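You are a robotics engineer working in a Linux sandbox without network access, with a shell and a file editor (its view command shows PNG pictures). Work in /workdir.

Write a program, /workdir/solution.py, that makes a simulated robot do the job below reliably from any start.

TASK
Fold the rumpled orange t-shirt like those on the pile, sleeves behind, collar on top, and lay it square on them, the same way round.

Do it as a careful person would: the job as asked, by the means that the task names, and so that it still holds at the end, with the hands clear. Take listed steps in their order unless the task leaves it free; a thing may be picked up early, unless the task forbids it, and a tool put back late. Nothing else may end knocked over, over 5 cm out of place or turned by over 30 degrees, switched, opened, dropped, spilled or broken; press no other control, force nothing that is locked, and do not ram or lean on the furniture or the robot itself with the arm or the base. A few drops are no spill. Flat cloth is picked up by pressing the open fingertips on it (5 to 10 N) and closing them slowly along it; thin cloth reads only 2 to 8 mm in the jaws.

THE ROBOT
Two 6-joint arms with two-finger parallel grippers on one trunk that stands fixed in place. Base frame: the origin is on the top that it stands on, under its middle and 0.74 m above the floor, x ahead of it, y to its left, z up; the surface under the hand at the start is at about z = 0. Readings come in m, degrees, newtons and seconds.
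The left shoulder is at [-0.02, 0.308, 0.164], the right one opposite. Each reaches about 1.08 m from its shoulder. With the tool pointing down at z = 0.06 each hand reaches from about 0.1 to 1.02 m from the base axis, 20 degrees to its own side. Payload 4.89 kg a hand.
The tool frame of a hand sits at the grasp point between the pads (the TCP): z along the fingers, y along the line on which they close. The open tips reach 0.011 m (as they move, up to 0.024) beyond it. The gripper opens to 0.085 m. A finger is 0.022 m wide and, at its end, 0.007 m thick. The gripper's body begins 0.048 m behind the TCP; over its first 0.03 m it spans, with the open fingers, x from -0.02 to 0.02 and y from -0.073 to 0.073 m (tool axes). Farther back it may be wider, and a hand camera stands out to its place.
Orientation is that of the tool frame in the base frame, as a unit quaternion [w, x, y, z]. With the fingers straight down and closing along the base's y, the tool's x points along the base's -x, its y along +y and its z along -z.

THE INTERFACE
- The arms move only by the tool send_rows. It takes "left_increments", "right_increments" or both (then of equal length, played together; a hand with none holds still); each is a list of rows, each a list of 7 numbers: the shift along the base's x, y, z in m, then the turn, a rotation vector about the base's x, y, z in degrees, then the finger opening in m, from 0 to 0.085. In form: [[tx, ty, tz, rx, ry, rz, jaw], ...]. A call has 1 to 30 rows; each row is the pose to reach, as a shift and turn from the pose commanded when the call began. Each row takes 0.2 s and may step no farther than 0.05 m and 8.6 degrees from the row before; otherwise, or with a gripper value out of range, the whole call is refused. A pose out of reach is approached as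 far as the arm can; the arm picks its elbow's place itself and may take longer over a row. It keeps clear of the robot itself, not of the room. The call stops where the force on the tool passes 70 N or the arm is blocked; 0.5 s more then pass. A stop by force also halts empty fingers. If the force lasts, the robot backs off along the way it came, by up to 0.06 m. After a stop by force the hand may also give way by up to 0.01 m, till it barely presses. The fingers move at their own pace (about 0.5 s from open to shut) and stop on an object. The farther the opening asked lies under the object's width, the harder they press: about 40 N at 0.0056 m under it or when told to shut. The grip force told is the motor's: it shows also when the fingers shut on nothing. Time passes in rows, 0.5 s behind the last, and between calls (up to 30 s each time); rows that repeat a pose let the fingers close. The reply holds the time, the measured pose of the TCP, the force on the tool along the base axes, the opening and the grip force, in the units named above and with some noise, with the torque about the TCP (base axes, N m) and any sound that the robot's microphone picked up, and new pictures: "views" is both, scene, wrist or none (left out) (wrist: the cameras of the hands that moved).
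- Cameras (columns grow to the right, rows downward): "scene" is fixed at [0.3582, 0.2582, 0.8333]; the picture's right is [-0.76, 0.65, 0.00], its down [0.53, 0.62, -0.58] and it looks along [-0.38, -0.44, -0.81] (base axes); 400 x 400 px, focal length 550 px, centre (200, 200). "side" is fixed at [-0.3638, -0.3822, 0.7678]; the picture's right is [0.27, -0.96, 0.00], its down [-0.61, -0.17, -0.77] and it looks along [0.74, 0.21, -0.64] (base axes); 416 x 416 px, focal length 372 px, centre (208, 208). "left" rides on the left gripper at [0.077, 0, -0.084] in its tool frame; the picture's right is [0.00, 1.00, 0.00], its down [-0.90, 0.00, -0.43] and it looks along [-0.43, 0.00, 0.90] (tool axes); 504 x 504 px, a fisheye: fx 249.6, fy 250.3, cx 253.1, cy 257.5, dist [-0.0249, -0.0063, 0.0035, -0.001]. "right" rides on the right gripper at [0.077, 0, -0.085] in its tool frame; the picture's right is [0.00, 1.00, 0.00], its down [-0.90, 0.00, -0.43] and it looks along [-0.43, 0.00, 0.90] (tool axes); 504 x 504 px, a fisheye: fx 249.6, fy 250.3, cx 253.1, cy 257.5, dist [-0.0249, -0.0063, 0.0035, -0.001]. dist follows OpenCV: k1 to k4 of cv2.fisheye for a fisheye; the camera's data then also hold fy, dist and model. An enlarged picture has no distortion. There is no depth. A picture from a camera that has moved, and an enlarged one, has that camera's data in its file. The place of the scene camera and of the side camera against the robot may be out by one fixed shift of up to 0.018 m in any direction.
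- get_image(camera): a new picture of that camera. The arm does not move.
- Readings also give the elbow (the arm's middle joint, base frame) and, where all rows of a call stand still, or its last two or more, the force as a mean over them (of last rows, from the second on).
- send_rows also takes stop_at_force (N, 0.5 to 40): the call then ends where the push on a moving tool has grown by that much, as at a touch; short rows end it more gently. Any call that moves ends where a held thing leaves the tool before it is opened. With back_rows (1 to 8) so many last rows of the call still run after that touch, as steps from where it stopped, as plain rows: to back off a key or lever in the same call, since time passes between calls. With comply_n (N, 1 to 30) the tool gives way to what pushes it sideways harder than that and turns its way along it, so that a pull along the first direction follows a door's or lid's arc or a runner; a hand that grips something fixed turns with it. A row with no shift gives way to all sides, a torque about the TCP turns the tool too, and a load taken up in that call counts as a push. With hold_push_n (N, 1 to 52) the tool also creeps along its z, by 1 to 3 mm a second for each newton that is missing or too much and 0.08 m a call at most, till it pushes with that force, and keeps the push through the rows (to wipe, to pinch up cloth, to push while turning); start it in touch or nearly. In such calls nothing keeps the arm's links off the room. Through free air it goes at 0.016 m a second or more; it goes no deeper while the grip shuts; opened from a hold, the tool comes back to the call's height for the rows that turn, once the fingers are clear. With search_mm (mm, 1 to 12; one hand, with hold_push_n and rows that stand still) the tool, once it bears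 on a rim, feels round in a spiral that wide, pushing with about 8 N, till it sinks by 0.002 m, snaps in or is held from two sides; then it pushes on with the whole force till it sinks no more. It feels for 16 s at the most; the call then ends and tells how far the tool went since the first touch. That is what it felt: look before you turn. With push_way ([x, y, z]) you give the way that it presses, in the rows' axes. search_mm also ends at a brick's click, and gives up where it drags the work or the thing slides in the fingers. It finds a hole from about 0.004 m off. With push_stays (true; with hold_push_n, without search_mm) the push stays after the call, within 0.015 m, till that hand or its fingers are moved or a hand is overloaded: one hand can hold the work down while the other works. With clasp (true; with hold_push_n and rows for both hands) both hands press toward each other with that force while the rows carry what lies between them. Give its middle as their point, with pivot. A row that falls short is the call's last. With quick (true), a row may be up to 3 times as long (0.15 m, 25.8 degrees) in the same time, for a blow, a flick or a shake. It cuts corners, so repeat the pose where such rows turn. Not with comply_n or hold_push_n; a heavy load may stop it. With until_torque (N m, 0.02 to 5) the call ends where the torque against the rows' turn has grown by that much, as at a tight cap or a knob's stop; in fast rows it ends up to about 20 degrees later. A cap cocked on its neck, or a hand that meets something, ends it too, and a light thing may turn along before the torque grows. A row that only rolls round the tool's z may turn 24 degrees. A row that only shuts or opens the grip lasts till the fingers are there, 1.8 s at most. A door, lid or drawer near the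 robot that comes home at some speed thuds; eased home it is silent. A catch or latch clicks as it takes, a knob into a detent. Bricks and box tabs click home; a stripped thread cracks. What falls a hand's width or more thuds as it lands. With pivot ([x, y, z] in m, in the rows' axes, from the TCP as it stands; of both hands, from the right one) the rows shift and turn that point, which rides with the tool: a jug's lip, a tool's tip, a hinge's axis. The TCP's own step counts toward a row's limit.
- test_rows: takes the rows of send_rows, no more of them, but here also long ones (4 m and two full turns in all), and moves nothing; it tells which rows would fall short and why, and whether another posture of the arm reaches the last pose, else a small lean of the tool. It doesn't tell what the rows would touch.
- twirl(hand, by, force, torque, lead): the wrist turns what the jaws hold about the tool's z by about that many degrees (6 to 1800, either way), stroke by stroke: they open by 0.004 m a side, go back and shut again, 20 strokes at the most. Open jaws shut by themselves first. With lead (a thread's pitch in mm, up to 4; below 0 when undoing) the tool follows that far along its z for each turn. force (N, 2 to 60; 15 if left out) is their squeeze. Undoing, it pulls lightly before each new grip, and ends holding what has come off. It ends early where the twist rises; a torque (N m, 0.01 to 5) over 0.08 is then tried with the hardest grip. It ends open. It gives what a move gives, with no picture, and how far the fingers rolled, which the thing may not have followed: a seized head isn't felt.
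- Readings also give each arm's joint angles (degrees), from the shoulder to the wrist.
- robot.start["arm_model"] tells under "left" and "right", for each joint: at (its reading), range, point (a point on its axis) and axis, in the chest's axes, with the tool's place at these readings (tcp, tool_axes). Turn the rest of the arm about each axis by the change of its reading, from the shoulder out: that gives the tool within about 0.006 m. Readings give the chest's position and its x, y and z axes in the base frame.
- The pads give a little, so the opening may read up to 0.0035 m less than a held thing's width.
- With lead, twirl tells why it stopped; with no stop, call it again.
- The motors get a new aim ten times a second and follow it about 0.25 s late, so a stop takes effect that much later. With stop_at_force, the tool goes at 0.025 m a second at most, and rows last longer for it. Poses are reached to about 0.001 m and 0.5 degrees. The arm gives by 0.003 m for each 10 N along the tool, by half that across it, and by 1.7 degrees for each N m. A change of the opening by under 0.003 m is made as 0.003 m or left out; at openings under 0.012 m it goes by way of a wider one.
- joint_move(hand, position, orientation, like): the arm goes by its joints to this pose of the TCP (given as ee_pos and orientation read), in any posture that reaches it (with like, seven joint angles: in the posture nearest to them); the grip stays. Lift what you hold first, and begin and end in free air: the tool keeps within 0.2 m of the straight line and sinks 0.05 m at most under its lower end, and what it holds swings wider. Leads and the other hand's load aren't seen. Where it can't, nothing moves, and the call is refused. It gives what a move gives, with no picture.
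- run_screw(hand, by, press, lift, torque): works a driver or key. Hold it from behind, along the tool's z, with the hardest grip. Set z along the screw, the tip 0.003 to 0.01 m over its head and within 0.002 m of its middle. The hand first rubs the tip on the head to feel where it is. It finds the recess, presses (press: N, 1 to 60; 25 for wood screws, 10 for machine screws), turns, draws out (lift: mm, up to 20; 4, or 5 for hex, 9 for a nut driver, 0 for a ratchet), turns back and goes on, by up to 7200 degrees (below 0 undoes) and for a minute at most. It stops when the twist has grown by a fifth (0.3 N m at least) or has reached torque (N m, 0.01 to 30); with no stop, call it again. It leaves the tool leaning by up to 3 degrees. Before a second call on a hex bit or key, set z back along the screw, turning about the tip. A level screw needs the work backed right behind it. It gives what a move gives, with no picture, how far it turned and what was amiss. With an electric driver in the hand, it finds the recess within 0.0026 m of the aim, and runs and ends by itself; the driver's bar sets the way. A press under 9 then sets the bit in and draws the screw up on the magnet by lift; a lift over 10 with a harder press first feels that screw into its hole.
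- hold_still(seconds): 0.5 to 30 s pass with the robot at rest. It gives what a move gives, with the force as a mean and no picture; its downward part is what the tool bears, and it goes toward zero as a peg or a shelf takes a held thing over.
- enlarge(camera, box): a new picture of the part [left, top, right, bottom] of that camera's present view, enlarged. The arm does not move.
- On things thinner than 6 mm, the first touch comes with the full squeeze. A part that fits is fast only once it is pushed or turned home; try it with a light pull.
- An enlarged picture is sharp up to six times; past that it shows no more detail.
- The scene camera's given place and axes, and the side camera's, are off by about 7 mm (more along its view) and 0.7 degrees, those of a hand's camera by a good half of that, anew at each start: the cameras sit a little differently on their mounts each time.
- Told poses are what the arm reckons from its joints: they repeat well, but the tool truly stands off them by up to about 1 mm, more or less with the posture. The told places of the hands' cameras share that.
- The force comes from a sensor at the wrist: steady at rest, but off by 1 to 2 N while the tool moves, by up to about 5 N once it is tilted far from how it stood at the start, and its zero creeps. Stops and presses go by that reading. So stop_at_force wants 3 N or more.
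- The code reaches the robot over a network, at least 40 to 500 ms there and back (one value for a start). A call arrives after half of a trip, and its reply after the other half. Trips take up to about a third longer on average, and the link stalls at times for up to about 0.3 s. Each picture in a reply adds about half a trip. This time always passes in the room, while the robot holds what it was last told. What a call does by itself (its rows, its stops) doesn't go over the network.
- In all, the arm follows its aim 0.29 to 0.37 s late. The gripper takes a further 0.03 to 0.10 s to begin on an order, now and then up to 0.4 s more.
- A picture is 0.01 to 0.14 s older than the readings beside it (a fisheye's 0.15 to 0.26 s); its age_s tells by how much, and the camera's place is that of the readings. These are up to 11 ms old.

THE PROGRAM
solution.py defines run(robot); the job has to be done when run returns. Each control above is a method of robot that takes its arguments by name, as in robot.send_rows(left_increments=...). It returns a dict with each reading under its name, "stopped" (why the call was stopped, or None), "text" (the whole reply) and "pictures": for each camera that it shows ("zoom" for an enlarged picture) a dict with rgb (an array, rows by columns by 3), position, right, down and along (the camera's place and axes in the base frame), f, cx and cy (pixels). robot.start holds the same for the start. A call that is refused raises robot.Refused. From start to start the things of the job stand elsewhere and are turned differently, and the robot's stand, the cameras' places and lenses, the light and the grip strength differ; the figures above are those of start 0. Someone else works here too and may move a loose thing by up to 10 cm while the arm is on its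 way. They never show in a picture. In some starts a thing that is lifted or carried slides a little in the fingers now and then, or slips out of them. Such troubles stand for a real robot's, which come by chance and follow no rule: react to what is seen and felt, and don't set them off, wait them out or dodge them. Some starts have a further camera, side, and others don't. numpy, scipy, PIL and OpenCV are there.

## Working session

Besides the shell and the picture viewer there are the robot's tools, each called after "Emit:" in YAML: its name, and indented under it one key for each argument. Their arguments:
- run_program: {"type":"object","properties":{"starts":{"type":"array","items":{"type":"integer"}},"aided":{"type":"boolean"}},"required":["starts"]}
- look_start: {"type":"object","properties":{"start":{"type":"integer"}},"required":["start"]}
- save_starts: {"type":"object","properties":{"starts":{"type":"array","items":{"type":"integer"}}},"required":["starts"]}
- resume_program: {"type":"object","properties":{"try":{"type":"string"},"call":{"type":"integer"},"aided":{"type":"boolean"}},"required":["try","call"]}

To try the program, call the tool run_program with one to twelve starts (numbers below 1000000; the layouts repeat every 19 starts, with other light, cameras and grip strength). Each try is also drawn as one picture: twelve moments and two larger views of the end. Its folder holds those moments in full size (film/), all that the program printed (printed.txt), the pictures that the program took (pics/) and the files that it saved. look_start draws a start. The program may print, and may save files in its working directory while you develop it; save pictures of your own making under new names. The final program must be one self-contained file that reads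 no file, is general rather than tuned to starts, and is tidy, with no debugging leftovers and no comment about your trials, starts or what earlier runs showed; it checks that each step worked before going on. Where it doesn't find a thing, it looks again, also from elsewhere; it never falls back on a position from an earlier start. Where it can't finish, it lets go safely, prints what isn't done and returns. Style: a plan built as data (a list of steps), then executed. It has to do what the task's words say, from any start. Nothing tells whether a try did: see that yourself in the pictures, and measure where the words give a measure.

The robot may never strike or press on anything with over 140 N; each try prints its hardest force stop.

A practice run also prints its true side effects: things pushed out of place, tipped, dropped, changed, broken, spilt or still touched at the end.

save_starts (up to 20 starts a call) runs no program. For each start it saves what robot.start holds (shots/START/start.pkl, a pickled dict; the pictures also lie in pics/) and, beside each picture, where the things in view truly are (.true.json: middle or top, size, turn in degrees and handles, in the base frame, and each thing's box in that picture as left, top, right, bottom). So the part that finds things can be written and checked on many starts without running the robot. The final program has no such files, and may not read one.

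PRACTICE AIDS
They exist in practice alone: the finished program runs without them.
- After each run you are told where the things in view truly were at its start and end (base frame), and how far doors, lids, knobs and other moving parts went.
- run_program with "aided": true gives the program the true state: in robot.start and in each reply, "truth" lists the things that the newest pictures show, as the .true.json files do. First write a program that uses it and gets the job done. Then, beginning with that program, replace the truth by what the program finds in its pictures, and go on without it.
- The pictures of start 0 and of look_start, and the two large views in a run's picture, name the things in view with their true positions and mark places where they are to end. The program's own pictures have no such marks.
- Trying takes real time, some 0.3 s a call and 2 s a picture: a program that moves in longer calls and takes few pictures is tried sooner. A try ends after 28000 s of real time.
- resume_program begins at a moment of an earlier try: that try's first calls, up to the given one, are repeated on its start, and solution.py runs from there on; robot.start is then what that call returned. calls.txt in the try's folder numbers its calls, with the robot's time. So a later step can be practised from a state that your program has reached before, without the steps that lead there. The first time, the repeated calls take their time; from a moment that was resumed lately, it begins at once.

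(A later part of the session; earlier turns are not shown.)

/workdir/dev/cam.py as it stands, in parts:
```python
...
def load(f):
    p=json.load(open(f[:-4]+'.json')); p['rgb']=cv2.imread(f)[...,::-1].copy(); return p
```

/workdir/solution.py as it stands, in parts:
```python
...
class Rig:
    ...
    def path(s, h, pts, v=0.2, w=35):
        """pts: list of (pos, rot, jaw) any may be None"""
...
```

View /workdir/v/a.png

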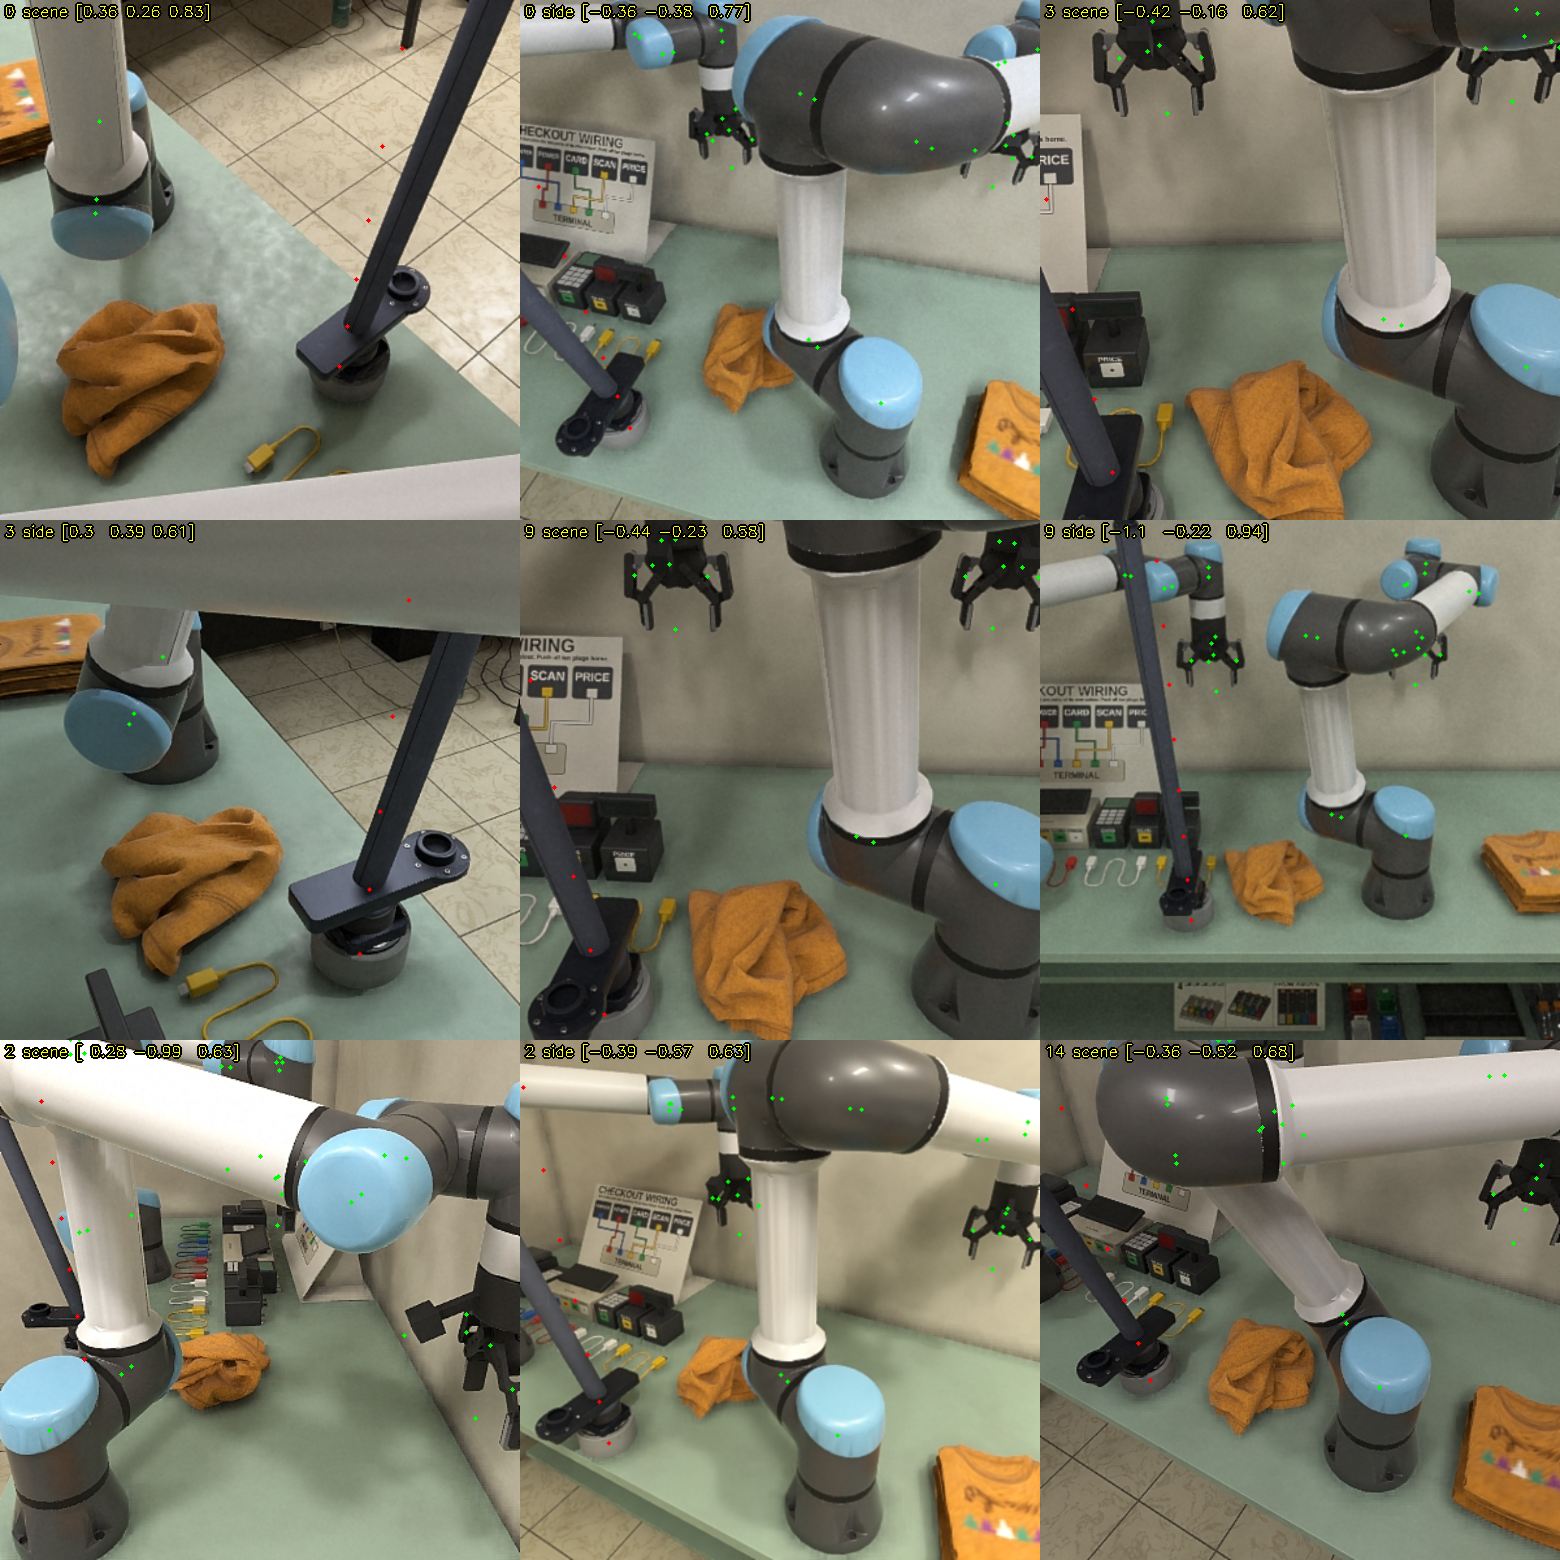

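```bash
mkdir -p /workdir/src; cd /workdir/src; cat > a_head.py <<'E'
"""Fold the rumpled orange t-shirt like those on the pile and lay it square on top of them.

Lengths are in metres and angles in degrees, in the robot's base frame.
"""
from dataclasses import dataclass, field, replace

import cv2
import numpy as np
from scipy import ndimage
from scipy.optimize import least_squares
from scipy.spatial.transform import Rotation

HANDS = ("left", "right")


class Setback(Exception):
    """A step did not turn out as it should."""


def unit(v):
    return np.asarray(v, float) / np.linalg.norm(v)


def heading(v):
    return float(np.degrees(np.arctan2(v[1], v[0])))


def toward(angle):
    return np.array([np.cos(np.radians(angle)), np.sin(np.radians(angle))])


def nearest_turn(angle, reference, period=360):
    return (angle - reference + period / 2) % period - period / 2 + reference


def at(xy, z):
    return np.array([xy[0], xy[1], z], float)

E
cat > b_arm.py <<'E'

# ---------------------------------------------------------------- the arms' shape

SHOULDER = np.array([0.06, -0.42, 0.164])    # of the right arm; the left one is its mirror image
UPPER_ARM, FOREARM = 0.425, 0.392
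TIP = 0.0225                                 # from the TCP to the fingertips
UP = np.array([0.0, 0.0, 1.0])
LINKS = ("base", "shoulder", "upper", "elbow", "fore", "wrist1", "wrist2",
         "hand", "knuckles", "camera", "box", "fingers")
RADII = np.array([0.072, 0.062, 0.055, 0.062, 0.048, 0.052, 0.048, 0.042, 0.022, 0.03, 0.025, 0.012])
OWN_GAPS = (("base", "wrist1", 0.14), ("base", "fore", 0.145), ("base", "knuckles", 0.13),
            ("base", "fingers", 0.125), ("base", "camera", 0.10), ("upper", "knuckles", 0.115),
            ("upper", "camera", 0.10), ("upper", "hand", 0.135), ("upper", "box", 0.105),
            ("shoulder", "camera", 0.087), ("shoulder", "wrist2", 0.13), ("shoulder", "fore", 0.147),
            ("shoulder", "knuckles", 0.097), ("shoulder", "fingers", 0.115))
MAST = np.array([[[0, 0, 0], [0, 0, 0.07]], [[-0.08, 0, 0.1], [0.04, 0, 0.1]], [[0, 0, 0.1], [-0.12, 0, 0.9]]])
MAST_RADII = np.array([0.045, 0.032, 0.025])


def attitude(yaw, lean):
    """Tool orientations: fingers down, turned by yaw, then leant toward the level vector lean (its length the angle)."""
    yaw, lean = np.atleast_1d(yaw), np.atleast_2d(lean)
    tilt = Rotation.from_rotvec(np.c_[lean[:, 1], -lean[:, 0], np.zeros(len(lean))], degrees=True)
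    return tilt * Rotation.from_rotvec(np.outer(yaw, UP), degrees=True) * Rotation.from_quat([0, 1, 0, 0])


def arm_shape(hand, tips, yaws, leans):
    """The links' centre lines (poses, links, 2, 3), the room left to the joints' limits and the arm's heading."""
    mirror = np.array([1, -1 if hand == "left" else 1, 1])
    axes = attitude(yaws, leans).as_matrix()
    x, y, z = (axes[:, :, k] * mirror for k in range(3))
    tcp = tips * mirror - TIP * z
    wrist = tcp - 0.242 * z
    radius = np.linalg.norm((wrist - SHOULDER)[:, :2], axis=1)
    swing = np.arctan2(*(wrist - SHOULDER)[:, 1::-1].T) - np.arcsin(np.minimum(0.134 / radius, 1))
    ahead = np.c_[np.cos(swing), np.sin(swing), 0 * swing]
    aside = np.cross(UP, ahead)
    bend = np.cross(z, aside)
    bend /= np.linalg.norm(bend, axis=1, keepdims=True)
    fifth = wrist - 0.1 * bend
    fourth = fifth - 0.127 * aside
    out, rise = ((fourth - SHOULDER) * ahead).sum(1), fourth[:, 2] - SHOULDER[2]
    reach = np.hypot(out, rise)
    knee = np.arccos(np.clip((reach ** 2 - UPPER_ARM ** 2 - FOREARM ** 2) / (2 * UPPER_ARM * FOREARM), -1, 1))
    lift = np.arctan2(out, rise) - np.arctan2(FOREARM * np.sin(knee), UPPER_ARM + FOREARM * np.cos(knee))
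    root = SHOULDER + 0 * ahead
    elbow = root + UPPER_ARM * (np.sin(lift)[:, None] * ahead + np.cos(lift)[:, None] * UP)
    box = tcp - 0.1 * z - 0.045 * x
    lines = np.array([(root * [1, 1, 0], root), (root, root + 0.16 * aside),
                      (root + 0.138 * aside, elbow + 0.138 * aside), (elbow + 0.16 * aside, elbow - 0.01 * aside),
                      (elbow + 0.007 * aside, fourth), (fourth - 0.02 * aside, fifth), (fifth - 0.02 * bend, wrist),
                      (wrist - 0.02 * z, tcp - 0.075 * z), (tcp - 0.06 * z + 0.05 * y, tcp - 0.06 * z - 0.05 * y),
                      (tcp - 0.11 * z + 0.03 * x, tcp - 0.09 * z + 0.085 * x), (box, box),
                      (tcp - 0.075 * z, tcp + 0.012 * z)]).transpose(2, 0, 1, 3)
    swing = np.degrees(swing) * mirror[1]
    roll = np.degrees(np.arctan2((x * np.cross(z, bend)).sum(1), -(x * bend).sum(1))) * mirror[1]
    roll = np.abs(nearest_turn(roll, swing - yaws))
    room = np.min([radius - 0.14, UPPER_ARM + FOREARM - 0.004 - reach, reach - 0.12, (172 - roll) / 400], axis=0)
    return lines * mirror, room, swing


def gap(one, other):
    """The distance between line segments (..., 2, 3)."""
    u, v = one[..., 1, :] - one[..., 0, :], other[..., 1, :] - other[..., 0, :]
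    w = one[..., 0, :] - other[..., 0, :]
    uu, uv, vv, uw, vw = (np.einsum("...k,...k", a, b) for a, b in ((u, u), (u, v), (v, v), (u, w), (v, w)))
    s = np.clip((uv * vw - vv * uw) / (uu * vv - uv * uv + 1e-12), 0, 1)
    t = np.clip((uv * s + vw) / (vv + 1e-12), 0, 1)
    s = np.clip((uv * t - uw) / (uu + 1e-12), 0, 1)
    apart = w + s[..., None] * u - t[..., None] * v
    return np.sqrt(np.einsum("...k,...k", apart, apart))


@dataclass
class Room:
    """What the arms must keep off: the wall ahead, and boxes (middle, heading, half sizes) on the table."""
    wall: float = np.inf
    boxes: dict = field(default_factory=dict)

    def clearance(self, hand, tips, yaws, leans, other):
        """How much room each pose leaves; other holds the other arm's lines at each pose."""
        lines, room, _ = arm_shape(hand, tips, yaws, leans)
        first, second = ([LINKS.index(pair[k]) for pair in OWN_GAPS] for k in range(2))
        margins = [room, (gap(lines[:, first], lines[:, second]) - [pair[2] for pair in OWN_GAPS]).min(1)]
        outer = LINKS.index("fore")
        margins.append((gap(lines[:, outer:, None], MAST) - RADII[outer:, None] - MAST_RADII).min((1, 2)) - 0.015)
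        spare = gap(lines[::7, :, None], other[::7, None]).min(0) - RADII[:, None] - RADII
        mine, theirs = np.nonzero(spare < max(0.2, spare.min() + 0.01))
        margins.append((gap(lines[:, mine], other[:, theirs]) - RADII[mine] - RADII[theirs]).min(1) - 0.015)
        margins.append((self.wall - lines[..., 0].max(2) - RADII).min(1) - 0.012)
        margins.append((lines[:, outer:-1, :, 2].min(2) - RADII[outer:-1]).min(1) - 0.005)
        ends = lines[:, outer:-1]
        for middle, turn, half in self.boxes.values():
            shift = ends[..., :2] - middle
            beyond = np.stack([np.abs(shift @ toward(turn)), np.abs(shift @ toward(turn + 90)), ends[..., 2]], -1) - half
            distance = np.linalg.norm(np.maximum(beyond, 0), axis=-1) + np.minimum(beyond.max(-1), 0)
            margins.append((distance.min(2) - RADII[outer:-1]).min(1) - 0.005)
        return np.min(margins, axis=0)

E
cat > c_move.py <<'E'

# ---------------------------------------------------------------- moving

ROW_TIME, ROW_TURN, ROWS_A_CALL = 0.2, 8.0, 30
SPEED = 0.22
NODE_SPACING = 0.08
LEANS = np.array([(a, b) for a in range(-40, 41, 8) for b in range(-40, 41, 8) if np.hypot(a, b) <= 41], float)
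PINCH_OPENING, PINCH_FORCE, HOVER = 0.04, 6.0, 0.07
WIDE_OPEN = 0.085


@dataclass
class Way:
    """A pose on a hand's way. Where yaw or jaw is None it stays as it is; where lean is None it is planned."""
    tip: np.ndarray
    yaw: float = None
    lean: np.ndarray = None
    jaw: float = None
    liked: tuple = (0.0, 0.0)
    speed: float = SPEED


@dataclass
class Pinch:
    """Where to take the cloth: the jaws close along the heading across, give or take slack.

    later holds the ways that the hand will go with the cloth, their yaw counted from that of the pinch.
    """
    spot: np.ndarray
    across: float
    slack: float = 20
    height: float = 0.004
    later: list = ()
    liked: tuple = (0.0, 0.0)
    opening: float = PINCH_OPENING


class Arms:
    """Moves both arms, leaning the tools so that the links keep clear of each other and of the room."""

    def __init__(self, robot):
        self.robot = robot
        self.reading = robot.start
        self.room = Room()
        self.jaw = {hand: min(WIDE_OPEN, robot.start[hand + "_width"]) for hand in HANDS}
        self.holding = set()

    def rotation(self, hand):
        w, x, y, z = self.reading[hand + "_orientation"]
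        return Rotation.from_quat([x, y, z, w])

    def pose(self, hand):
        rotation = self.rotation(hand)
        fingers = rotation.apply(UP)
        lean = fingers[:2] / max(np.hypot(*fingers[:2]), 1e-9) * np.degrees(np.arccos(min(1.0, -fingers[2])))
        yaw = heading((attitude(0, lean)[0] * attitude(0, [0, 0])[0].inv()).inv().apply(rotation.apply([-1, 0, 0])))
        tip = np.array(self.reading[hand + "_ee_pos"]) + TIP * fingers
        swing = arm_shape(hand, tip[None], [yaw], [lean])[2][0]
        return Way(tip, nearest_turn(yaw, swing), lean, self.jaw[hand])

    def tip(self, hand):
        return self.pose(hand).tip

    def nodes(self, ways, starts):
        """Cuts the hands' ways into equally many short legs."""
        nodes = {hand: [starts[hand]] for hand in HANDS}
        for k in range(max(len(way) for way in ways.values())):
            goals = {}
            for hand in HANDS:
                last = nodes[hand][-1]
                goal = ways[hand][k] if k < len(ways.get(hand, ())) else last
                goals[hand] = replace(goal, yaw=last.yaw if goal.yaw is None else goal.yaw,
                                      jaw=last.jaw if goal.jaw is None else goal.jaw)
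            lasts = {hand: nodes[hand][-1] for hand in HANDS}
            legs = max(1, *(int(np.ceil(max(np.linalg.norm(goals[h].tip - lasts[h].tip) / NODE_SPACING,
                                            abs(goals[h].yaw - lasts[h].yaw) / 35))) for h in HANDS))
            for hand in HANDS:
                last, goal = lasts[hand], goals[hand]
                for share in np.arange(1, legs + 1) / legs:
                    nodes[hand].append(replace(goal, tip=last.tip + share * (goal.tip - last.tip),
                                               yaw=last.yaw + share * (goal.yaw - last.yaw),
                                               jaw=last.jaw + share * (goal.jaw - last.jaw),
                                               lean=goal.lean if share == 1 or goal is last else None))
        return nodes

    def best_leans(self, hand, nodes, others):
        """The smoothest leans that keep the hand's nodes clear, with their cost and the least clearance."""
        choices = [LEANS if node.lean is None else np.atleast_2d(node.lean) for node in nodes]
        which = np.repeat(np.arange(len(nodes)), [len(choice) for choice in choices])
        leans = np.vstack(choices)
        other = arm_shape(HANDS[hand == "left"], np.array([n.tip for n in others]), np.array([n.yaw for n in others]),
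                          np.array([n.liked if n.lean is None else np.atleast_2d(n.lean)[0] for n in others]))[0]
        margin = self.room.clearance(hand, np.array([n.tip for n in nodes])[which],
                                     np.array([n.yaw for n in nodes])[which], leans, other[which])
        cost = (((leans - np.array([n.liked for n in nodes])[which]) / 20) ** 2).sum(1) \
            + (np.maximum(0.02 - margin, 0) / 0.01) ** 2 + (np.maximum(-margin, 0) / 0.002) ** 2
        total, back = cost[which == 0], []
        for k in range(1, len(nodes)):
            step = total[:, None] + (((choices[k - 1][:, None] - choices[k]) / 12) ** 2).sum(2)
            back.append(step.argmin(0))
            total = step.min(0) + cost[which == k]
        picks = [total.argmin()]
        for pointers in reversed(back):
            picks.insert(0, pointers[picks[0]])
        planned = [replace(node, lean=choice[pick]) for node, choice, pick in zip(nodes, choices, picks)]
        return planned, total.min(), min(margin[which == k][pick] for k, pick in enumerate(picks))

    def plan(self, ways, starts=None):
        nodes = self.nodes(ways, starts or {hand: self.pose(hand) for hand in HANDS})
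        planned, cost, least = dict(nodes), 0.0, np.inf
        for hand in ways:
            planned[hand], own_cost, own_least = self.best_leans(hand, nodes[hand], planned[HANDS[hand == "left"]])
            cost, least = cost + own_cost, min(least, own_least)
        return {hand: planned[hand] for hand in ways}, cost, least

    def move(self, ways, **options):
        """Takes the hands along their ways together."""
        planned, _, least = self.plan(ways)
        if least < -0.02:
            raise Setback("there is no clear way for the arms")
        times = [0.0]
        for k in range(1, len(next(iter(planned.values())))):
            legs = [(nodes[k - 1], nodes[k]) for nodes in planned.values()]
            turns = [np.hypot(b.yaw - a.yaw, np.linalg.norm(b.lean - a.lean)) * 1.05 for a, b in legs]
            lengths = [(np.linalg.norm(b.tip - a.tip) + TIP * np.radians(np.linalg.norm(b.lean - a.lean))) / b.speed
                       for a, b in legs]
            times.append(times[-1] + max(0.1, *lengths, max(turns) / ROW_TURN * ROW_TIME))
        moments = np.linspace(0, times[-1], int(np.ceil(times[-1] / ROW_TIME - 1e-6)) + 1)[1:]
        rows = {}
        for hand, nodes in planned.items():
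            table = np.array([[*n.tip, n.yaw, *n.lean, n.jaw] for n in nodes])
            rows[hand] = np.stack([np.interp(moments, times, column) for column in table.T], 1)
        return self.play(rows, **options)

    def play(self, rows, **options):
        """Sends rows of tip, yaw, lean and jaw, and checks that the hands got there and still hold their cloth."""
        origin = {hand: (np.array(self.reading[hand + "_ee_pos"]), self.rotation(hand)) for hand in rows}
        for first in range(0, len(next(iter(rows.values()))), ROWS_A_CALL):
            increments = {}
            for hand, table in rows.items():
                part = table[first:first + ROWS_A_CALL]
                turns = attitude(part[:, 3], part[:, 4:6])
                places = part[:, :3] - TIP * turns.apply(UP)
                increments[hand + "_increments"] = np.c_[places - origin[hand][0],
                                                         (turns * origin[hand][1].inv()).as_rotvec(degrees=True),
                                                         np.clip(part[:, 6], 0, WIDE_OPEN)].tolist()
                origin[hand], self.jaw[hand] = (places[-1], turns[-1]), part[-1, 6]
            self.reading = self.robot.send_rows(views="none", **increments, **options)
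            short = max(np.linalg.norm(origin[hand][0] - self.reading[hand + "_ee_pos"]) for hand in rows)
            if short > 0.012 and not options:
                raise Setback("an arm stopped short: " + str(self.reading["stopped"] or "out of reach"))
        return self.reading

    def free_way(self, hand, goal):
        """A way through the air to the goal: up, round the arm's own base, and down."""
        start = self.pose(hand)
        base = SHOULDER[:2] * [1, -1 if hand == "left" else 1]
        a, b = start.tip[:2] - base, goal.tip[:2] - base
        if np.linalg.norm(a - b) < 0.02:
            return [goal]
        floor = 0.14 if np.linalg.norm(a - b) > 0.1 else min(start.tip[2], goal.tip[2]) + 0.04
        ways = []
        for share in (0.1, 0.5, 0.9):
            spot = a + share * (b - a)
            spot *= max(1, min(0.27, max(np.linalg.norm(a), np.linalg.norm(b)) + 0.05 * (share == 0.5)) / np.linalg.norm(spot)) \
                if share == 0.5 else 1
            ways.append(Way(at(base + spot, max(floor, start.tip[2] + share * (goal.tip[2] - start.tip[2]))),
                            start.yaw + share * (goal.yaw - start.yaw), jaw=goal.jaw, liked=goal.liked, speed=0.24))
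        return ways + [goal]

    def travel(self, goals):
        """Brings empty hands to their goals, together where that is safe, else one after the other."""
        ways = {hand: self.free_way(hand, goal) for hand, goal in goals.items()}
        if len(ways) == 1 or self.plan(ways)[2] > -0.003:
            return self.move(ways)
        for hand in sorted(ways, key=lambda h: -self.plan({h: ways[h]})[2]):
            self.move({hand: ways[hand]})

    def choose_pinches(self, pinches):
        """For each pinch the pose that suits it and the ways after it best."""
        starts = {hand: self.pose(hand) for hand in HANDS}
        for hand, pinch in pinches.items():
            starts[hand] = Way(at(pinch.spot, pinch.height), pinch.across - 90, np.array(pinch.liked), 0.0)
        chosen = {}
        for hand, pinch in pinches.items():
            swing = arm_shape(hand, starts[hand].tip[None], [0.0], [[0, 0]])[2][0]
            options = []
            for off in np.linspace(-pinch.slack, pinch.slack, 2 * int(pinch.slack // 25) + 3):
                for flip in (-90, 90):
                    yaw = nearest_turn(pinch.across + flip + off, swing)
                    first = replace(starts[hand], yaw=yaw, liked=pinch.liked,
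                                    lean=np.outer(np.arange(-32, 33, 8), toward(yaw)))
                    ways = {h: [replace(way, yaw=(yaw if h == hand else starts[h].yaw) + (way.yaw or 0))
                                for way in p.later] or [first if h == hand else starts[h]] for h, p in pinches.items()}
                    nodes = self.nodes(ways, {**starts, hand: first})
                    keep = np.unique(np.linspace(0, len(nodes[hand]) - 1, 6).round().astype(int))
                    planned, cost, _ = self.best_leans(hand, *([nodes[h][k] for k in keep]
                                                               for h in (hand, HANDS[hand == "left"])))
                    effort = abs(yaw - self.pose(hand).yaw) / 120 + 2 * (off / max(pinch.slack, 1)) ** 2
                    options.append((cost + effort, planned[0]))
            starts[hand] = chosen[hand] = min(options, key=lambda option: option[0])[1]
        return chosen

    def pinch(self, pinches):
        """Presses the open fingertips on the cloth and closes them; returns the hands' yaws."""
        poses = self.choose_pinches(pinches)
        ways = {}
        for hand, pose in poses.items():
            low = replace(pose, tip=pose.tip + 0.005 * UP, jaw=pinches[hand].opening, speed=0.15)
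            ways[hand] = self.free_way(hand, replace(low, tip=pose.tip + HOVER * UP, speed=SPEED)) + [low]
        if len(ways) == 1 or self.plan(ways)[2] > -0.003:
            self.move(ways)
        else:
            for hand in sorted(ways, key=lambda h: -self.plan({h: ways[h]})[2]):
                self.move({hand: ways[hand]})
        rows = {}
        for hand in poses:
            pose, shut = self.pose(hand), np.array([0, 0, 0, 0, 0.25, 0.5, 0.75, 1, 1, 1])
            rows[hand] = np.array([[*pose.tip + at(toward(pose.yaw), 0) * 0.0006 * (k % 2), pose.yaw, *pose.lean,
                                    pinches[hand].opening * (1 - share)] for k, share in enumerate(shut)])
        self.play(rows, hold_push_n=PINCH_FORCE, push_way=[0, 0, -1])
        self.holding |= set(poses)
        return {hand: pose.yaw for hand, pose in poses.items()}

    def carry(self, ways, yaws):
        """Moves hands that hold cloth; the ways' yaws count from those of the pinches."""
        return self.move({hand: [replace(w, yaw=None if w.yaw is None else yaws[hand] + w.yaw) for w in way]
                          for hand, way in ways.items()})

E
cat > ../dev/tail.py <<'E'

# ================= development only
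import builtins, pickle, re, time, traceback
def print(*a):
    with open("log.txt","a") as f: builtins.print(*a,file=f)
class Spy:
    def __init__(s,r): s.r=r; s.start=r.start; s.Refused=r.Refused; s.n=0; s.k=0; s.truth=r.start.get('truth'); s.cpu=time.process_time()
    def __getattr__(s,name):
        f=getattr(s.r,name)
        def call(**kw):
            t0=time.time(); cpu=time.process_time()-s.cpu; rep=f(**kw); s.k+=1
            if rep.get('truth'): s.truth=rep['truth']
            if 'left_ee_pos' in rep and name!='get_image':
                n=max([len(v) for k,v in kw.items() if 'incr' in k] or [0])
                print(f"#{s.k} t={rep['t']:.1f} real={time.time()-t0:.0f} cpu={cpu:.1f} n={n}",*[f"{h[0].upper()} {np.round(rep[h+'_ee_pos'],3).tolist()} F{rep[h+'_ft_force']} w{rep[h+'_width']} g{rep[h+'_finger_force']}" for h in HANDS if h+'_increments' in kw or n==0],(rep['stopped'] or '')[:70])
                for l in rep['text'].split('\n'):
                    if not re.match(r't:|(left|right)_|chest|(left |right )?joints allow|stopped in row . .(left|right) hand.: the force on the tool ch',l): print('   !',l[:200])
            for c,p in (rep.get('pictures') or {}).items():
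                s.n+=1; pickle.dump((p,rep.get('truth')),open(f'p{s.n:03d}_{c}.pkl','wb')); print(f'#{s.k} pic',s.n,c)
            s.cpu=time.process_time()
            return rep
        return call
    def shirt(s):
        return {k:np.array(v) for t in s.truth if t['name']=='orange t-shirt' for k,v in t.items()}
_plan=Arms.plan
def _spyplan(s,*a,**k):
    r=_plan(s,*a,**k)
    if r[2]<0: print('   clearance %.3f'%r[2],{h:np.round(n[-1].tip,2).tolist() for h,n in r[0].items()})
    return r
Arms.plan=_spyplan
def run(robot):
    try: trial(Spy(robot))
    except Exception: print(traceback.format_exc())
E
cat > ../dev/fake.py <<'E'
"""kinematic stand-in for the robot, to check programs' motions offline"""
import numpy as np, pickle, json, glob
from scipy.spatial.transform import Rotation as Rot
class Fake:
    class Refused(Exception): pass
    def __init__(s,n):
        s.start=pickle.load(open(f'/workdir/shots/{n}/start.pkl','rb')); T={}
        for f in glob.glob(f'/workdir/shots/{n}/pics/*.true.json'):
            for t in json.load(open(f)): T[t['name']]=t
        s.start['truth']=list(T.values()); s.now={k:v for k,v in s.start.items() if k not in('pictures',)}; s.now['text']=''; s.now['stopped']=None; s.trace=[]
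    def send_rows(s,views='none',**kw):
        for h in ('left','right'):
            r=kw.get(h+'_increments')
            if r is None: continue
            r=np.array(r); assert len(r)<=30
            d=np.linalg.norm(np.diff(np.vstack([[0,0,0],r[:,:3]]),axis=0),axis=1).max(); R=Rot.from_rotvec(np.vstack([[0,0,0],r[:,3:6]]),degrees=True)
            a=np.degrees((R[1:]*R[:-1].inv()).magnitude()).max(); lim=3 if kw.get('quick') else 1
            if d>0.05*lim or a>8.6*lim: raise s.Refused(f'{h} step {d} {a}')
            w,x,y,z=s.now[h+'_orientation']; q=(R[-1]*Rot.from_quat([x,y,z,w])).as_quat()
            s.now[h+'_ee_pos']=(np.array(s.now[h+'_ee_pos'])+r[-1,:3]).tolist(); s.now[h+'_orientation']=[q[3],*q[:3]]; s.now[h+'_width']=max(r[-1,6],0.004); n=len(r)
        s.now['t']+=n*.2+.7
        return dict(s.now)
    def get_image(s,camera): return dict(s.now,pictures={})
    def hold_still(s,seconds): return dict(s.now)
E
cat > ../dev/e6.py <<'E'

def park(hand):
    return Way(np.array([0.36,0.12,0.3]),0.,np.zeros(2),WIDE_OPEN) if hand=='left' else Way(np.array([0.42,-0.62,0.22]),0.,np.zeros(2),WIDE_OPEN)
def view(x=0.36,y=-0.25,z=0.34): return Way(np.array([x,y,z]),0.,np.array([-8.,0]),WIDE_OPEN)
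def trial(robot,fake=False):
    a=Arms(robot); T=robot.shirt()
    st=robot.start; plug=[t for t in robot.truth if t['name']=='yellow plug']
    W=0.65 if T['centre'][0]>0.235 else 0.60
    a.room.wall=W; edge=0.06 if W>0.62 else -0.04
    a.room.boxes['devices']=(np.array([W-0.32,edge+0.05+0.3]),0,np.array([0.06,0.3,0.09]))
    a.room.boxes['chart']=(np.array([W-0.1,edge+0.15+0.3]),0,np.array([0.1,0.3,0.25]))
    a.room.boxes['pile']=(np.array([W-0.45,-0.66]),0,np.array([0.12,0.14,0.065]))
    A=T['own_corners'][3][:2]; rot=nearest_turn(heading(T['neck']-T['centre'])-187,0)
    D=-25; land=np.array([W-0.42,-0.14]); end=land+0.39*toward(D)
    turn=D+89-rot
    spot=A+0.0057*toward(rot+225)
    later=[Way(at(A,0.18),0),Way(at(land,0.48),turn),Way(at(land+0.02*toward(D),0.42),turn),Way(at(end,0.05),turn)]
    a.travel({'right':park('right')})
    y=a.pinch({'left':Pinch(spot,rot+90,slack=1,later=later)})
    a.carry({'left':later},y)
    a.travel({'right':view(0.27,-0.24,0.3)})
    robot.get_image(camera='right'); T=robot.shirt()
    B=T['own_corners'][2][:2] if not fake else land+[0.0,-0.05]
    print('B',B)
    xf=W-0.055
    upR=[Way(at(B,0.13),0),Way(at([xf-0.39,-0.12],0.38),20)]
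    upL=[Way(at(end,0.13),turn),Way(at([xf,-0.12],0.38),turn+15)]
    y.update(a.pinch({'right':Pinch(B,D+127,slack=20,later=upR+[Way(at([xf-0.43,-0.25],0.33),20),Way(at([xf-0.45,-0.07],0.02),30)])}))
    a.carry({'left':upL,'right':upR},y)
    l,r=a.pose('left'),a.pose('right')
    a.play({'right':np.array([[*(r.tip+[-0.045,0,0]),r.yaw,*r.lean,0],[*(r.tip+[-0.07,0,0]),r.yaw,*r.lean,0]])},stop_at_force=3)
    span=np.linalg.norm(a.tip('left')-a.tip('right'))-0.008; print('span',span)
    e=toward(10); c=np.array([W-0.29,min(edge-0.0,0.0)-0.01])
    fL,fR=c+e*span/2,c-e*span/2
    if np.linalg.norm(fR)<0.115: s=-np.sqrt(0.115**2-fR[0]**2)-fR[1]; fR[1]+=s; fL[1]+=s
    def lay(p0,p1): return [Way(at(p0,0.33),speed=0.245),Way(at(p1,0.14),speed=0.245),Way(at(p1,0.015)),Way(at(p1,0.015),jaw=0.04),Way(at(p1,0.016),jaw=0.04,speed=0.003),Way(at(p1,0.1))]
    a.carry({'left':lay([xf,-0.25],fL),'right':lay([xf-span,-0.25],fR)},y)
    a.travel({'left':park('left'),'right':view()})
    robot.get_image(camera='right'); T=robot.shirt()
    H=sorted([p[:2] for p in T['own_corners'][:2]],key=lambda p:p[0]) if not fake else [np.array([xf-0.375,-0.3]),np.array([xf-0.055,-0.3])]
    print('hem',H)
    w=np.linalg.norm(H[1]-H[0])
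    if w<0.22: return
    eh=unit(H[1]-H[0]); dh=np.array([-eh[1],eh[0]])
    phi=102; d=toward(phi); e=toward(phi-90); Hc=(fL+fR)/2-0.415*d
    g=0.145
    def pull(p,q): return [Way(at(p+0.15*(q-p),0.07),0),Way(at(p+0.7*(q-p),0.08)),Way(at(q,0.012),phi-90-heading(eh))]
    sR,sL=H[0]+0.015*eh+0.008*dh,H[1]-0.015*eh+0.008*dh
    ways={'right':pull(sR,Hc-g*e),'left':pull(sL,Hc+g*e)}
    y=a.pinch({'right':Pinch(sR,heading(eh),slack=45,later=ways['right']),'left':Pinch(sL,heading(eh),slack=45,later=ways['left'])})
    a.carry(ways,y)
    a.move({h:[Way(a.tip(h),jaw=0.04),Way(a.tip(h)+[0,0,.001],speed=0.003),Way(a.tip(h)+[0,0,0.1])] for h in HANDS})
    a.travel({'left':park('left'),'right':view()})
    robot.get_image(camera='right'); print(robot.shirt())
E
cd ..; cat > mk.sh <<'E'
#!/bin/bash
# usage: mk.sh exp  -> solution.py from src + dev/exp.py + dev/tail.py
cd /workdir; cat src/[a-y]_*.py dev/$1.py dev/tail.py > solution.py
E
chmod +x mk.sh; ./mk.sh e6; cat > /tmp/f.py <<'E'
import sys,os; sys.path[:0]=['/workdir','/workdir/dev']
os.makedirs('/tmp/fk',exist_ok=True); os.chdir('/tmp/fk')
import solution as S, fake, traceback
for n in map(int,sys.argv[1:]):
    open('log.txt','w').close()
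    try: S.trial(S.Spy(fake.Fake(n)),fake=True)
    except Exception: S.print(traceback.format_exc())
    print('==',n); print(open('log.txt').read().replace('F[0.0, 0.0, 0.0] ','').replace(' g0.0','').replace('   ! \n',''))
E
python3 /tmp/f.py 0 17
```

```text
== 0
Traceback (most recent call last):
  File "/tmp/f.py", line 6, in <module>
    try: S.trial(S.Spy(fake.Fake(n)),fake=True)
                       ~~~~~~~~~^^^
  File "/workdir/dev/fake.py", line 9, in __init__
    for t in json.load(open(f)): T[t['name']]=t
                                   ~^^^^^^^^
TypeError: string indices must be integers, not 'str'


== 17
Traceback (most recent call last):
  File "/tmp/f.py", line 6, in <module>
    try: S.trial(S.Spy(fake.Fake(n)),fake=True)
                       ~~~~~~~~~^^^
  File "/workdir/dev/fake.py", line 9, in __init__
    for t in json.load(open(f)): T[t['name']]=t
                                   ~^^^^^^^^
TypeError: string indices must be integers, not 'str'
```

```bash
cd /workdir; sed -i "s/for t in json.load(open(f)): T/for t in json.load(open(f))['things']: T/" dev/fake.py; python3 /tmp/f.py 0 17
```

```text
== 0
#1 t=1.5 real=0 cpu=0.0 n=4 R [0.42, -0.62, 0.242] w0.085 
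   clearance -0.102 {'left': [0.29, -0.11, 0.01]}
Traceback (most recent call last):
  File "/tmp/f.py", line 6, in <module>
    try: S.trial(S.Spy(fake.Fake(n)),fake=True)
         ~~~~~~~^^^^^^^^^^^^^^^^^^^^^^^^^^^^^^^
  File "/workdir/solution.py", line 385, in trial
    y=a.pinch({'left':Pinch(spot,rot+90,slack=1,later=later)})
  File "/workdir/solution.py", line 349, in pinch
    self.move(ways)
    ~~~~~~~~~^^^^^^
  File "/workdir/solution.py", line 257, in move
    raise Setback("there is no clear way for the arms")
solution.Setback: there is no clear way for the arms


== 17
#1 t=1.3 real=0 cpu=0.0 n=3 R [0.42, -0.62, 0.242] w0.085 g0.1 
   clearance -0.108 {'left': [0.32, -0.02, 0.01]}
Traceback (most recent call last):
  File "/tmp/f.py", line 6, in <module>
    try: S.trial(S.Spy(fake.Fake(n)),fake=True)
         ~~~~~~~^^^^^^^^^^^^^^^^^^^^^^^^^^^^^^^
  File "/workdir/solution.py", line 385, in trial
    y=a.pinch({'left':Pinch(spot,rot+90,slack=1,later=later)})
  File "/workdir/solution.py", line 349, in pinch
    self.move(ways)
    ~~~~~~~~~^^^^^^
  File "/workdir/solution.py", line 257, in move
    raise Setback("there is no clear way for the arms")
solution.Setback: there is no clear way for the arms
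```

```bash
cd /workdir; cat > /tmp/t.py <<'E'
import sys; sys.path[:0]=['/workdir','/workdir/dev']
import solution as S, kin, numpy as np, fake
for h in ('left','right'):
  for yaw in (0,50,-100):
    tip=np.array([[0.3,-0.1,0.1]]); L=np.array([[10.,5]])
    l,room,sw=S.arm_shape(h,tip,[yaw],L); R=S.attitude([yaw],L)
    p,a=kin.arm(h,tip-0.0225*R.apply([0,0,1]),R.as_matrix())
    print(h,yaw,room,sw,a['j6'],a['h'],np.abs(l[0,4,1]-p['P4'][0]).max(), R.apply([0,0,1]))
a=S.Arms(fake.Fake(0)); print(a.pose('left'),a.pose('right'))
E
python3 /tmp/t.py
```

```text
left 0 [0.28809622] [-56.88705142] [56.76151159] [56.88705142] 5.551115123125783e-17 [[ 0.17342741  0.08671371 -0.98102175]]
left 50 [-0.20309622] [-56.88705142] [106.76151159] [56.88705142] 5.551115123125783e-17 [[ 0.17342741  0.08671371 -0.98102175]]
left -100 [0.31329314] [-56.88705142] [-43.23848841] [56.88705142] 5.551115123125783e-17 [[ 0.17342741  0.08671371 -0.98102175]]
right 0 [0.17014653] [34.65052958] [34.49905392] [34.65052958] 0.0 [[ 0.17342741  0.08671371 -0.98102175]]
right 50 [0.17014653] [34.65052958] [-15.50094608] [34.65052958] 0.0 [[ 0.17342741  0.08671371 -0.98102175]]
right -100 [-0.13375237] [34.65052958] [134.49905392] [34.65052958] 0.0 [[ 0.17342741  0.08671371 -0.98102175]]
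Way(tip=array([ 0.4729, -0.0403,  0.273 ]), yaw=np.float64(-0.11459152082900914), lean=array([0., 0.]), jaw=0.085, liked=(0.0, 0.0), speed=0.22) Way(tip=array([ 0.512245  , -0.56870004,  0.28800004]), yaw=np.float64(-0.11459152082900204), lean=array([ 0.11459141, -0.00011459]), jaw=0.085, liked=(0.0, 0.0), speed=0.22)
```

```bash
cd /workdir; sed -i 's/roll = np.degrees(np.arctan2((x \* np.cross/roll = np.degrees(np.arctan2(-(x * np.cross/' src/b_arm.py; ./mk.sh e6; python3 /tmp/f.py 0 17 3
```

```text
== 0
#1 t=1.5 real=0 cpu=0.0 n=4 R [0.42, -0.62, 0.242] w0.085 
#2 t=7.8 real=0 cpu=0.2 n=28 L [0.29, -0.11, 0.032] w0.04 
#3 t=10.5 real=0 cpu=0.0 n=10 L [0.29, -0.11, 0.032] w0.004 
#4 t=17.0 real=0 cpu=0.1 n=29 L [0.527, -0.305, 0.072] w0.004 
#5 t=19.5 real=0 cpu=0.0 n=9 R [0.273, -0.24, 0.322] w0.085 
B [ 0.18 -0.19]
#7 t=22.0 real=0 cpu=0.2 n=9 R [0.183, -0.189, 0.031] w0.04 
#8 t=24.7 real=0 cpu=0.0 n=10 R [0.184, -0.189, 0.031] w0.004 
#9 t=27.4 real=0 cpu=0.0 n=10 L [0.536, -0.12, 0.401] w0.004 R [0.155, -0.12, 0.402] w0.004 
#10 t=28.5 real=0 cpu=0.0 n=2 R [0.085, -0.12, 0.402] w0.004 
span 0.452
#11 t=32.8 real=0 cpu=0.1 n=18 L [0.524, -0.02, 0.119] w0.04 R [0.091, -0.092, 0.122] w0.04 
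#12 t=36.5 real=0 cpu=0.1 n=15 L [0.36, 0.12, 0.322] w0.085 R [0.363, -0.25, 0.362] w0.085 
hem [array([ 0.17, -0.3 ]), array([ 0.49, -0.3 ])]
#14 t=40.0 real=0 cpu=0.6 n=14 L [0.474, -0.289, 0.031] w0.04 R [0.187, -0.286, 0.031] w0.04 
#15 t=42.7 real=0 cpu=0.0 n=10 L [0.474, -0.29, 0.031] w0.004 R [0.188, -0.286, 0.031] w0.004 
#16 t=44.8 real=0 cpu=0.0 n=7 L [0.532, -0.423, 0.033] w0.004 R [0.261, -0.483, 0.033] w0.004 
#17 t=46.7 real=0 cpu=0.0 n=6 L [0.529, -0.423, 0.132] w0.04 R [0.258, -0.486, 0.134] w0.04 
#18 t=50.2 real=0 cpu=0.1 n=14 L [0.36, 0.12, 0.322] w0.085 R [0.363, -0.25, 0.362] w0.085 
{'name': array('orange t-shirt', dtype='<U14'), 'centre': array([ 0.213, -0.163,  0.026]), 'corners': array([[ 0.163, -0.269,  0.005],
       [ 0.283, -0.236,  0.031],
       [ 0.316, -0.076,  0.008],
       [ 0.109, -0.115,  0.008]]), 'top_z': array(0.073), 'own_corners': array([[ 0.222, -0.146,  0.001],
       [ 0.16 , -0.173,  0.001],
       [ 0.122, -0.189,  0.005],
       [ 0.295, -0.107,  0.001]]), 'lies_open': array(0.24), 'neck': array([ 0.099, -0.148,  0.001]), 'box': array([ 75, -15, 237, 130])}

== 17
#1 t=1.3 real=0 cpu=0.0 n=3 R [0.42, -0.62, 0.242] w0.085 g0.1 
#2 t=4.0 real=0 cpu=0.1 n=10 L [0.323, -0.02, 0.032] w0.04 g0.1 
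#3 t=6.7 real=0 cpu=0.0 n=10 L [0.324, -0.02, 0.032] w0.004 g0.1 
#4 t=12.8 real=0 cpu=0.0 n=27 L [0.577, -0.305, 0.072] w0.004 g0.1 
#5 t=15.3 real=0 cpu=0.0 n=9 R [0.273, -0.24, 0.322] w0.085 g0.1 
B [ 0.23 -0.19]
#7 t=17.6 real=0 cpu=0.1 n=8 R [0.23, -0.19, 0.032] w0.04 g0.1 
#8 t=20.3 real=0 cpu=0.0 n=10 R [0.231, -0.19, 0.032] w0.004 g0.1 
#9 t=23.0 real=0 cpu=0.0 n=10 L [0.586, -0.12, 0.401] w0.004 g0.1 R [0.205, -0.12, 0.402] w0.004 g0.1 
#10 t=24.1 real=0 cpu=0.0 n=2 R [0.135, -0.12, 0.402] w0.004 g0.1 
span 0.452
#11 t=28.2 real=0 cpu=0.1 n=17 L [0.574, 0.023, 0.12] w0.04 g0.1 R [0.141, -0.049, 0.122] w0.04 g0.1 
#12 t=31.3 real=0 cpu=0.1 n=12 L [0.36, 0.12, 0.322] w0.085 g0.1 R [0.363, -0.25, 0.362] w0.085 g0.1 
hem [array([ 0.22, -0.3 ]), array([ 0.54, -0.3 ])]
#14 t=35.2 real=0 cpu=0.5 n=16 L [0.524, -0.289, 0.031] w0.04 g0.1 R [0.235, -0.286, 0.031] w0.04 g0.1 
#15 t=37.9 real=0 cpu=0.0 n=10 L [0.524, -0.29, 0.031] w0.004 g0.1 R [0.235, -0.286, 0.031] w0.004 g0.1 
#16 t=40.0 real=0 cpu=0.0 n=7 L [0.582, -0.383, 0.033] w0.004 g0.1 R [0.308, -0.446, 0.034] w0.004 g0.1 
#17 t=41.7 real=0 cpu=0.0 n=5 L [0.579, -0.383, 0.132] w0.04 g0.1 R [0.308, -0.446, 0.134] w0.04 g0.1 
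#18 t=45.0 real=0 cpu=0.1 n=13 L [0.36, 0.12, 0.322] w0.085 g0.1 R [0.363, -0.25, 0.362] w0.085 g0.1 
{'name': array('orange t-shirt', dtype='<U14'), 'centre': array([ 0.263, -0.092,  0.026]), 'corners': array([[ 0.243, -0.207,  0.005],
       [ 0.349, -0.143,  0.031],
       [ 0.34 ,  0.019,  0.008],
       [ 0.15 , -0.073,  0.008]]), 'top_z': array(0.073), 'own_corners': array([[ 0.267, -0.073,  0.001],
       [ 0.215, -0.115,  0.001],
       [ 0.182, -0.141,  0.005],
       [ 0.327, -0.016,  0.001]]), 'lies_open': array(0.24), 'neck': array([ 0.149, -0.107,  0.001]), 'box': array([121, -15, 289,  91])}

== 3
#1 t=1.5 real=0 cpu=0.0 n=4 R [0.42, -0.62, 0.242] w0.085 g0.1 
#2 t=7.4 real=0 cpu=0.1 n=26 L [0.176, -0.091, 0.032] w0.04 g0.2 
#3 t=10.1 real=0 cpu=0.0 n=10 L [0.176, -0.091, 0.032] w0.004 g0.2 
#4 t=16.2 real=0 cpu=0.1 n=27 L [0.527, -0.305, 0.072] w0.004 g0.2 
#5 t=18.7 real=0 cpu=0.0 n=9 R [0.273, -0.24, 0.322] w0.085 g0.1 
B [ 0.18 -0.19]
#7 t=21.2 real=0 cpu=0.1 n=9 R [0.183, -0.189, 0.031] w0.04 g0.1 
#8 t=23.9 real=0 cpu=0.0 n=10 R [0.184, -0.189, 0.031] w0.004 g0.1 
#9 t=26.6 real=0 cpu=0.0 n=10 L [0.536, -0.12, 0.401] w0.004 g0.2 R [0.155, -0.12, 0.402] w0.004 g0.1 
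#10 t=27.7 real=0 cpu=0.0 n=2 R [0.085, -0.12, 0.402] w0.004 g0.1 
span 0.452
#11 t=32.0 real=0 cpu=0.1 n=18 L [0.524, -0.02, 0.119] w0.04 g0.2 R [0.091, -0.092, 0.122] w0.04 g0.1 
#12 t=35.7 real=0 cpu=0.0 n=15 L [0.36, 0.12, 0.322] w0.085 g0.2 R [0.363, -0.25, 0.362] w0.085 g0.1 
hem [array([ 0.17, -0.3 ]), array([ 0.49, -0.3 ])]
#14 t=39.2 real=0 cpu=0.5 n=14 L [0.474, -0.289, 0.031] w0.04 g0.2 R [0.187, -0.286, 0.031] w0.04 g0.1 
#15 t=41.9 real=0 cpu=0.0 n=10 L [0.474, -0.29, 0.031] w0.004 g0.2 R [0.188, -0.286, 0.031] w0.004 g0.1 
#16 t=44.0 real=0 cpu=0.0 n=7 L [0.532, -0.423, 0.033] w0.004 g0.2 R [0.261, -0.483, 0.033] w0.004 g0.1 
#17 t=45.9 real=0 cpu=0.0 n=6 L [0.529, -0.423, 0.132] w0.04 g0.2 R [0.258, -0.486, 0.134] w0.04 g0.1 
#18 t=49.4 real=0 cpu=0.1 n=14 L [0.36, 0.12, 0.322] w0.085 g0.2 R [0.363, -0.25, 0.362] w0.085 g0.1 
{'name': array('orange t-shirt', dtype='<U14'), 'centre': array([ 0.122, -0.167,  0.026]), 'corners': array([[ 0.11 , -0.283,  0.005],
       [ 0.212, -0.212,  0.031],
       [ 0.191, -0.05 ,  0.008],
       [ 0.008, -0.156,  0.008]]), 'top_z': array(0.073), 'own_corners': array([[ 0.125, -0.148,  0.001],
       [ 0.076, -0.193,  0.001],
       [ 0.045, -0.222,  0.005],
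       [ 0.18 , -0.087,  0.001]]), 'lies_open': array(0.24), 'neck': array([ 0.01 , -0.191,  0.001]), 'box': array([ 91, -12, 245, 118])}
```

```bash
cd /workdir; cat >> src/c_move.py <<'E'
    def let_go(self, hands, opening=PINCH_OPENING, rise=0.08):
        """Opens the jaws, then lifts them off the cloth."""
        rows = {}
        for hand in hands:
            pose = self.pose(hand)
            rows[hand] = np.array([[*pose.tip + lift * rise * UP, pose.yaw, *pose.lean, opening]
                                   for lift in (0.005, 0.015, 0.15, 0.5, 1)])
        self.holding -= set(hands)
        self.play(rows)

E
python3 - <<'E'
s=open('/workdir/dev/e6.py').read()
s=s.replace(",Way(at(p1,0.015),jaw=0.04),Way(at(p1,0.016),jaw=0.04,speed=0.003),Way(at(p1,0.1))]","]").replace("'right':lay([xf-span,-0.25],fR)},y)\n","'right':lay([xf-span,-0.25],fR)},y)\n    a.let_go(HANDS)\n")
s=s.replace("    a.move({h:[Way(a.tip(h),jaw=0.04),Way(a.tip(h)+[0,0,.001],speed=0.003),Way(a.tip(h)+[0,0,0.1])] for h in HANDS})\n","    a.let_go(HANDS)\n")
s=s.replace("print(robot.shirt())","print(robot.shirt()['own_corners'].tolist())")
open('/workdir/dev/e6.py','w').write(s)
E
./mk.sh e6; python3 /tmp/f.py 0 | tail -12
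```

```text
#12 t=33.7 real=0 cpu=0.0 n=5 L [0.524, -0.022, 0.112] w0.04 R [0.091, -0.095, 0.116] w0.04 
#13 t=37.4 real=0 cpu=0.1 n=15 L [0.36, 0.12, 0.322] w0.085 R [0.363, -0.25, 0.362] w0.085 
hem [array([ 0.17, -0.3 ]), array([ 0.49, -0.3 ])]
#15 t=40.9 real=0 cpu=0.5 n=14 L [0.474, -0.289, 0.031] w0.04 R [0.187, -0.286, 0.031] w0.04 
#16 t=43.6 real=0 cpu=0.0 n=10 L [0.474, -0.29, 0.031] w0.004 R [0.188, -0.286, 0.031] w0.004 
#17 t=45.7 real=0 cpu=0.0 n=7 L [0.532, -0.423, 0.033] w0.004 R [0.261, -0.483, 0.033] w0.004 
#18 t=47.4 real=0 cpu=0.0 n=5 L [0.532, -0.423, 0.113] w0.04 R [0.261, -0.483, 0.113] w0.04 
   clearance -0.001 {'left': [0.36, 0.12, 0.3], 'right': [0.36, -0.25, 0.34]}
   clearance -0.001 {'left': [0.36, 0.12, 0.3], 'right': [0.36, -0.25, 0.34]}
#19 t=50.9 real=0 cpu=0.1 n=14 L [0.36, 0.12, 0.322] w0.085 R [0.363, -0.25, 0.362] w0.085 
[[0.222, -0.146, 0.001], [0.16, -0.173, 0.001], [0.122, -0.189, 0.005], [0.295, -0.107, 0.001]]
```

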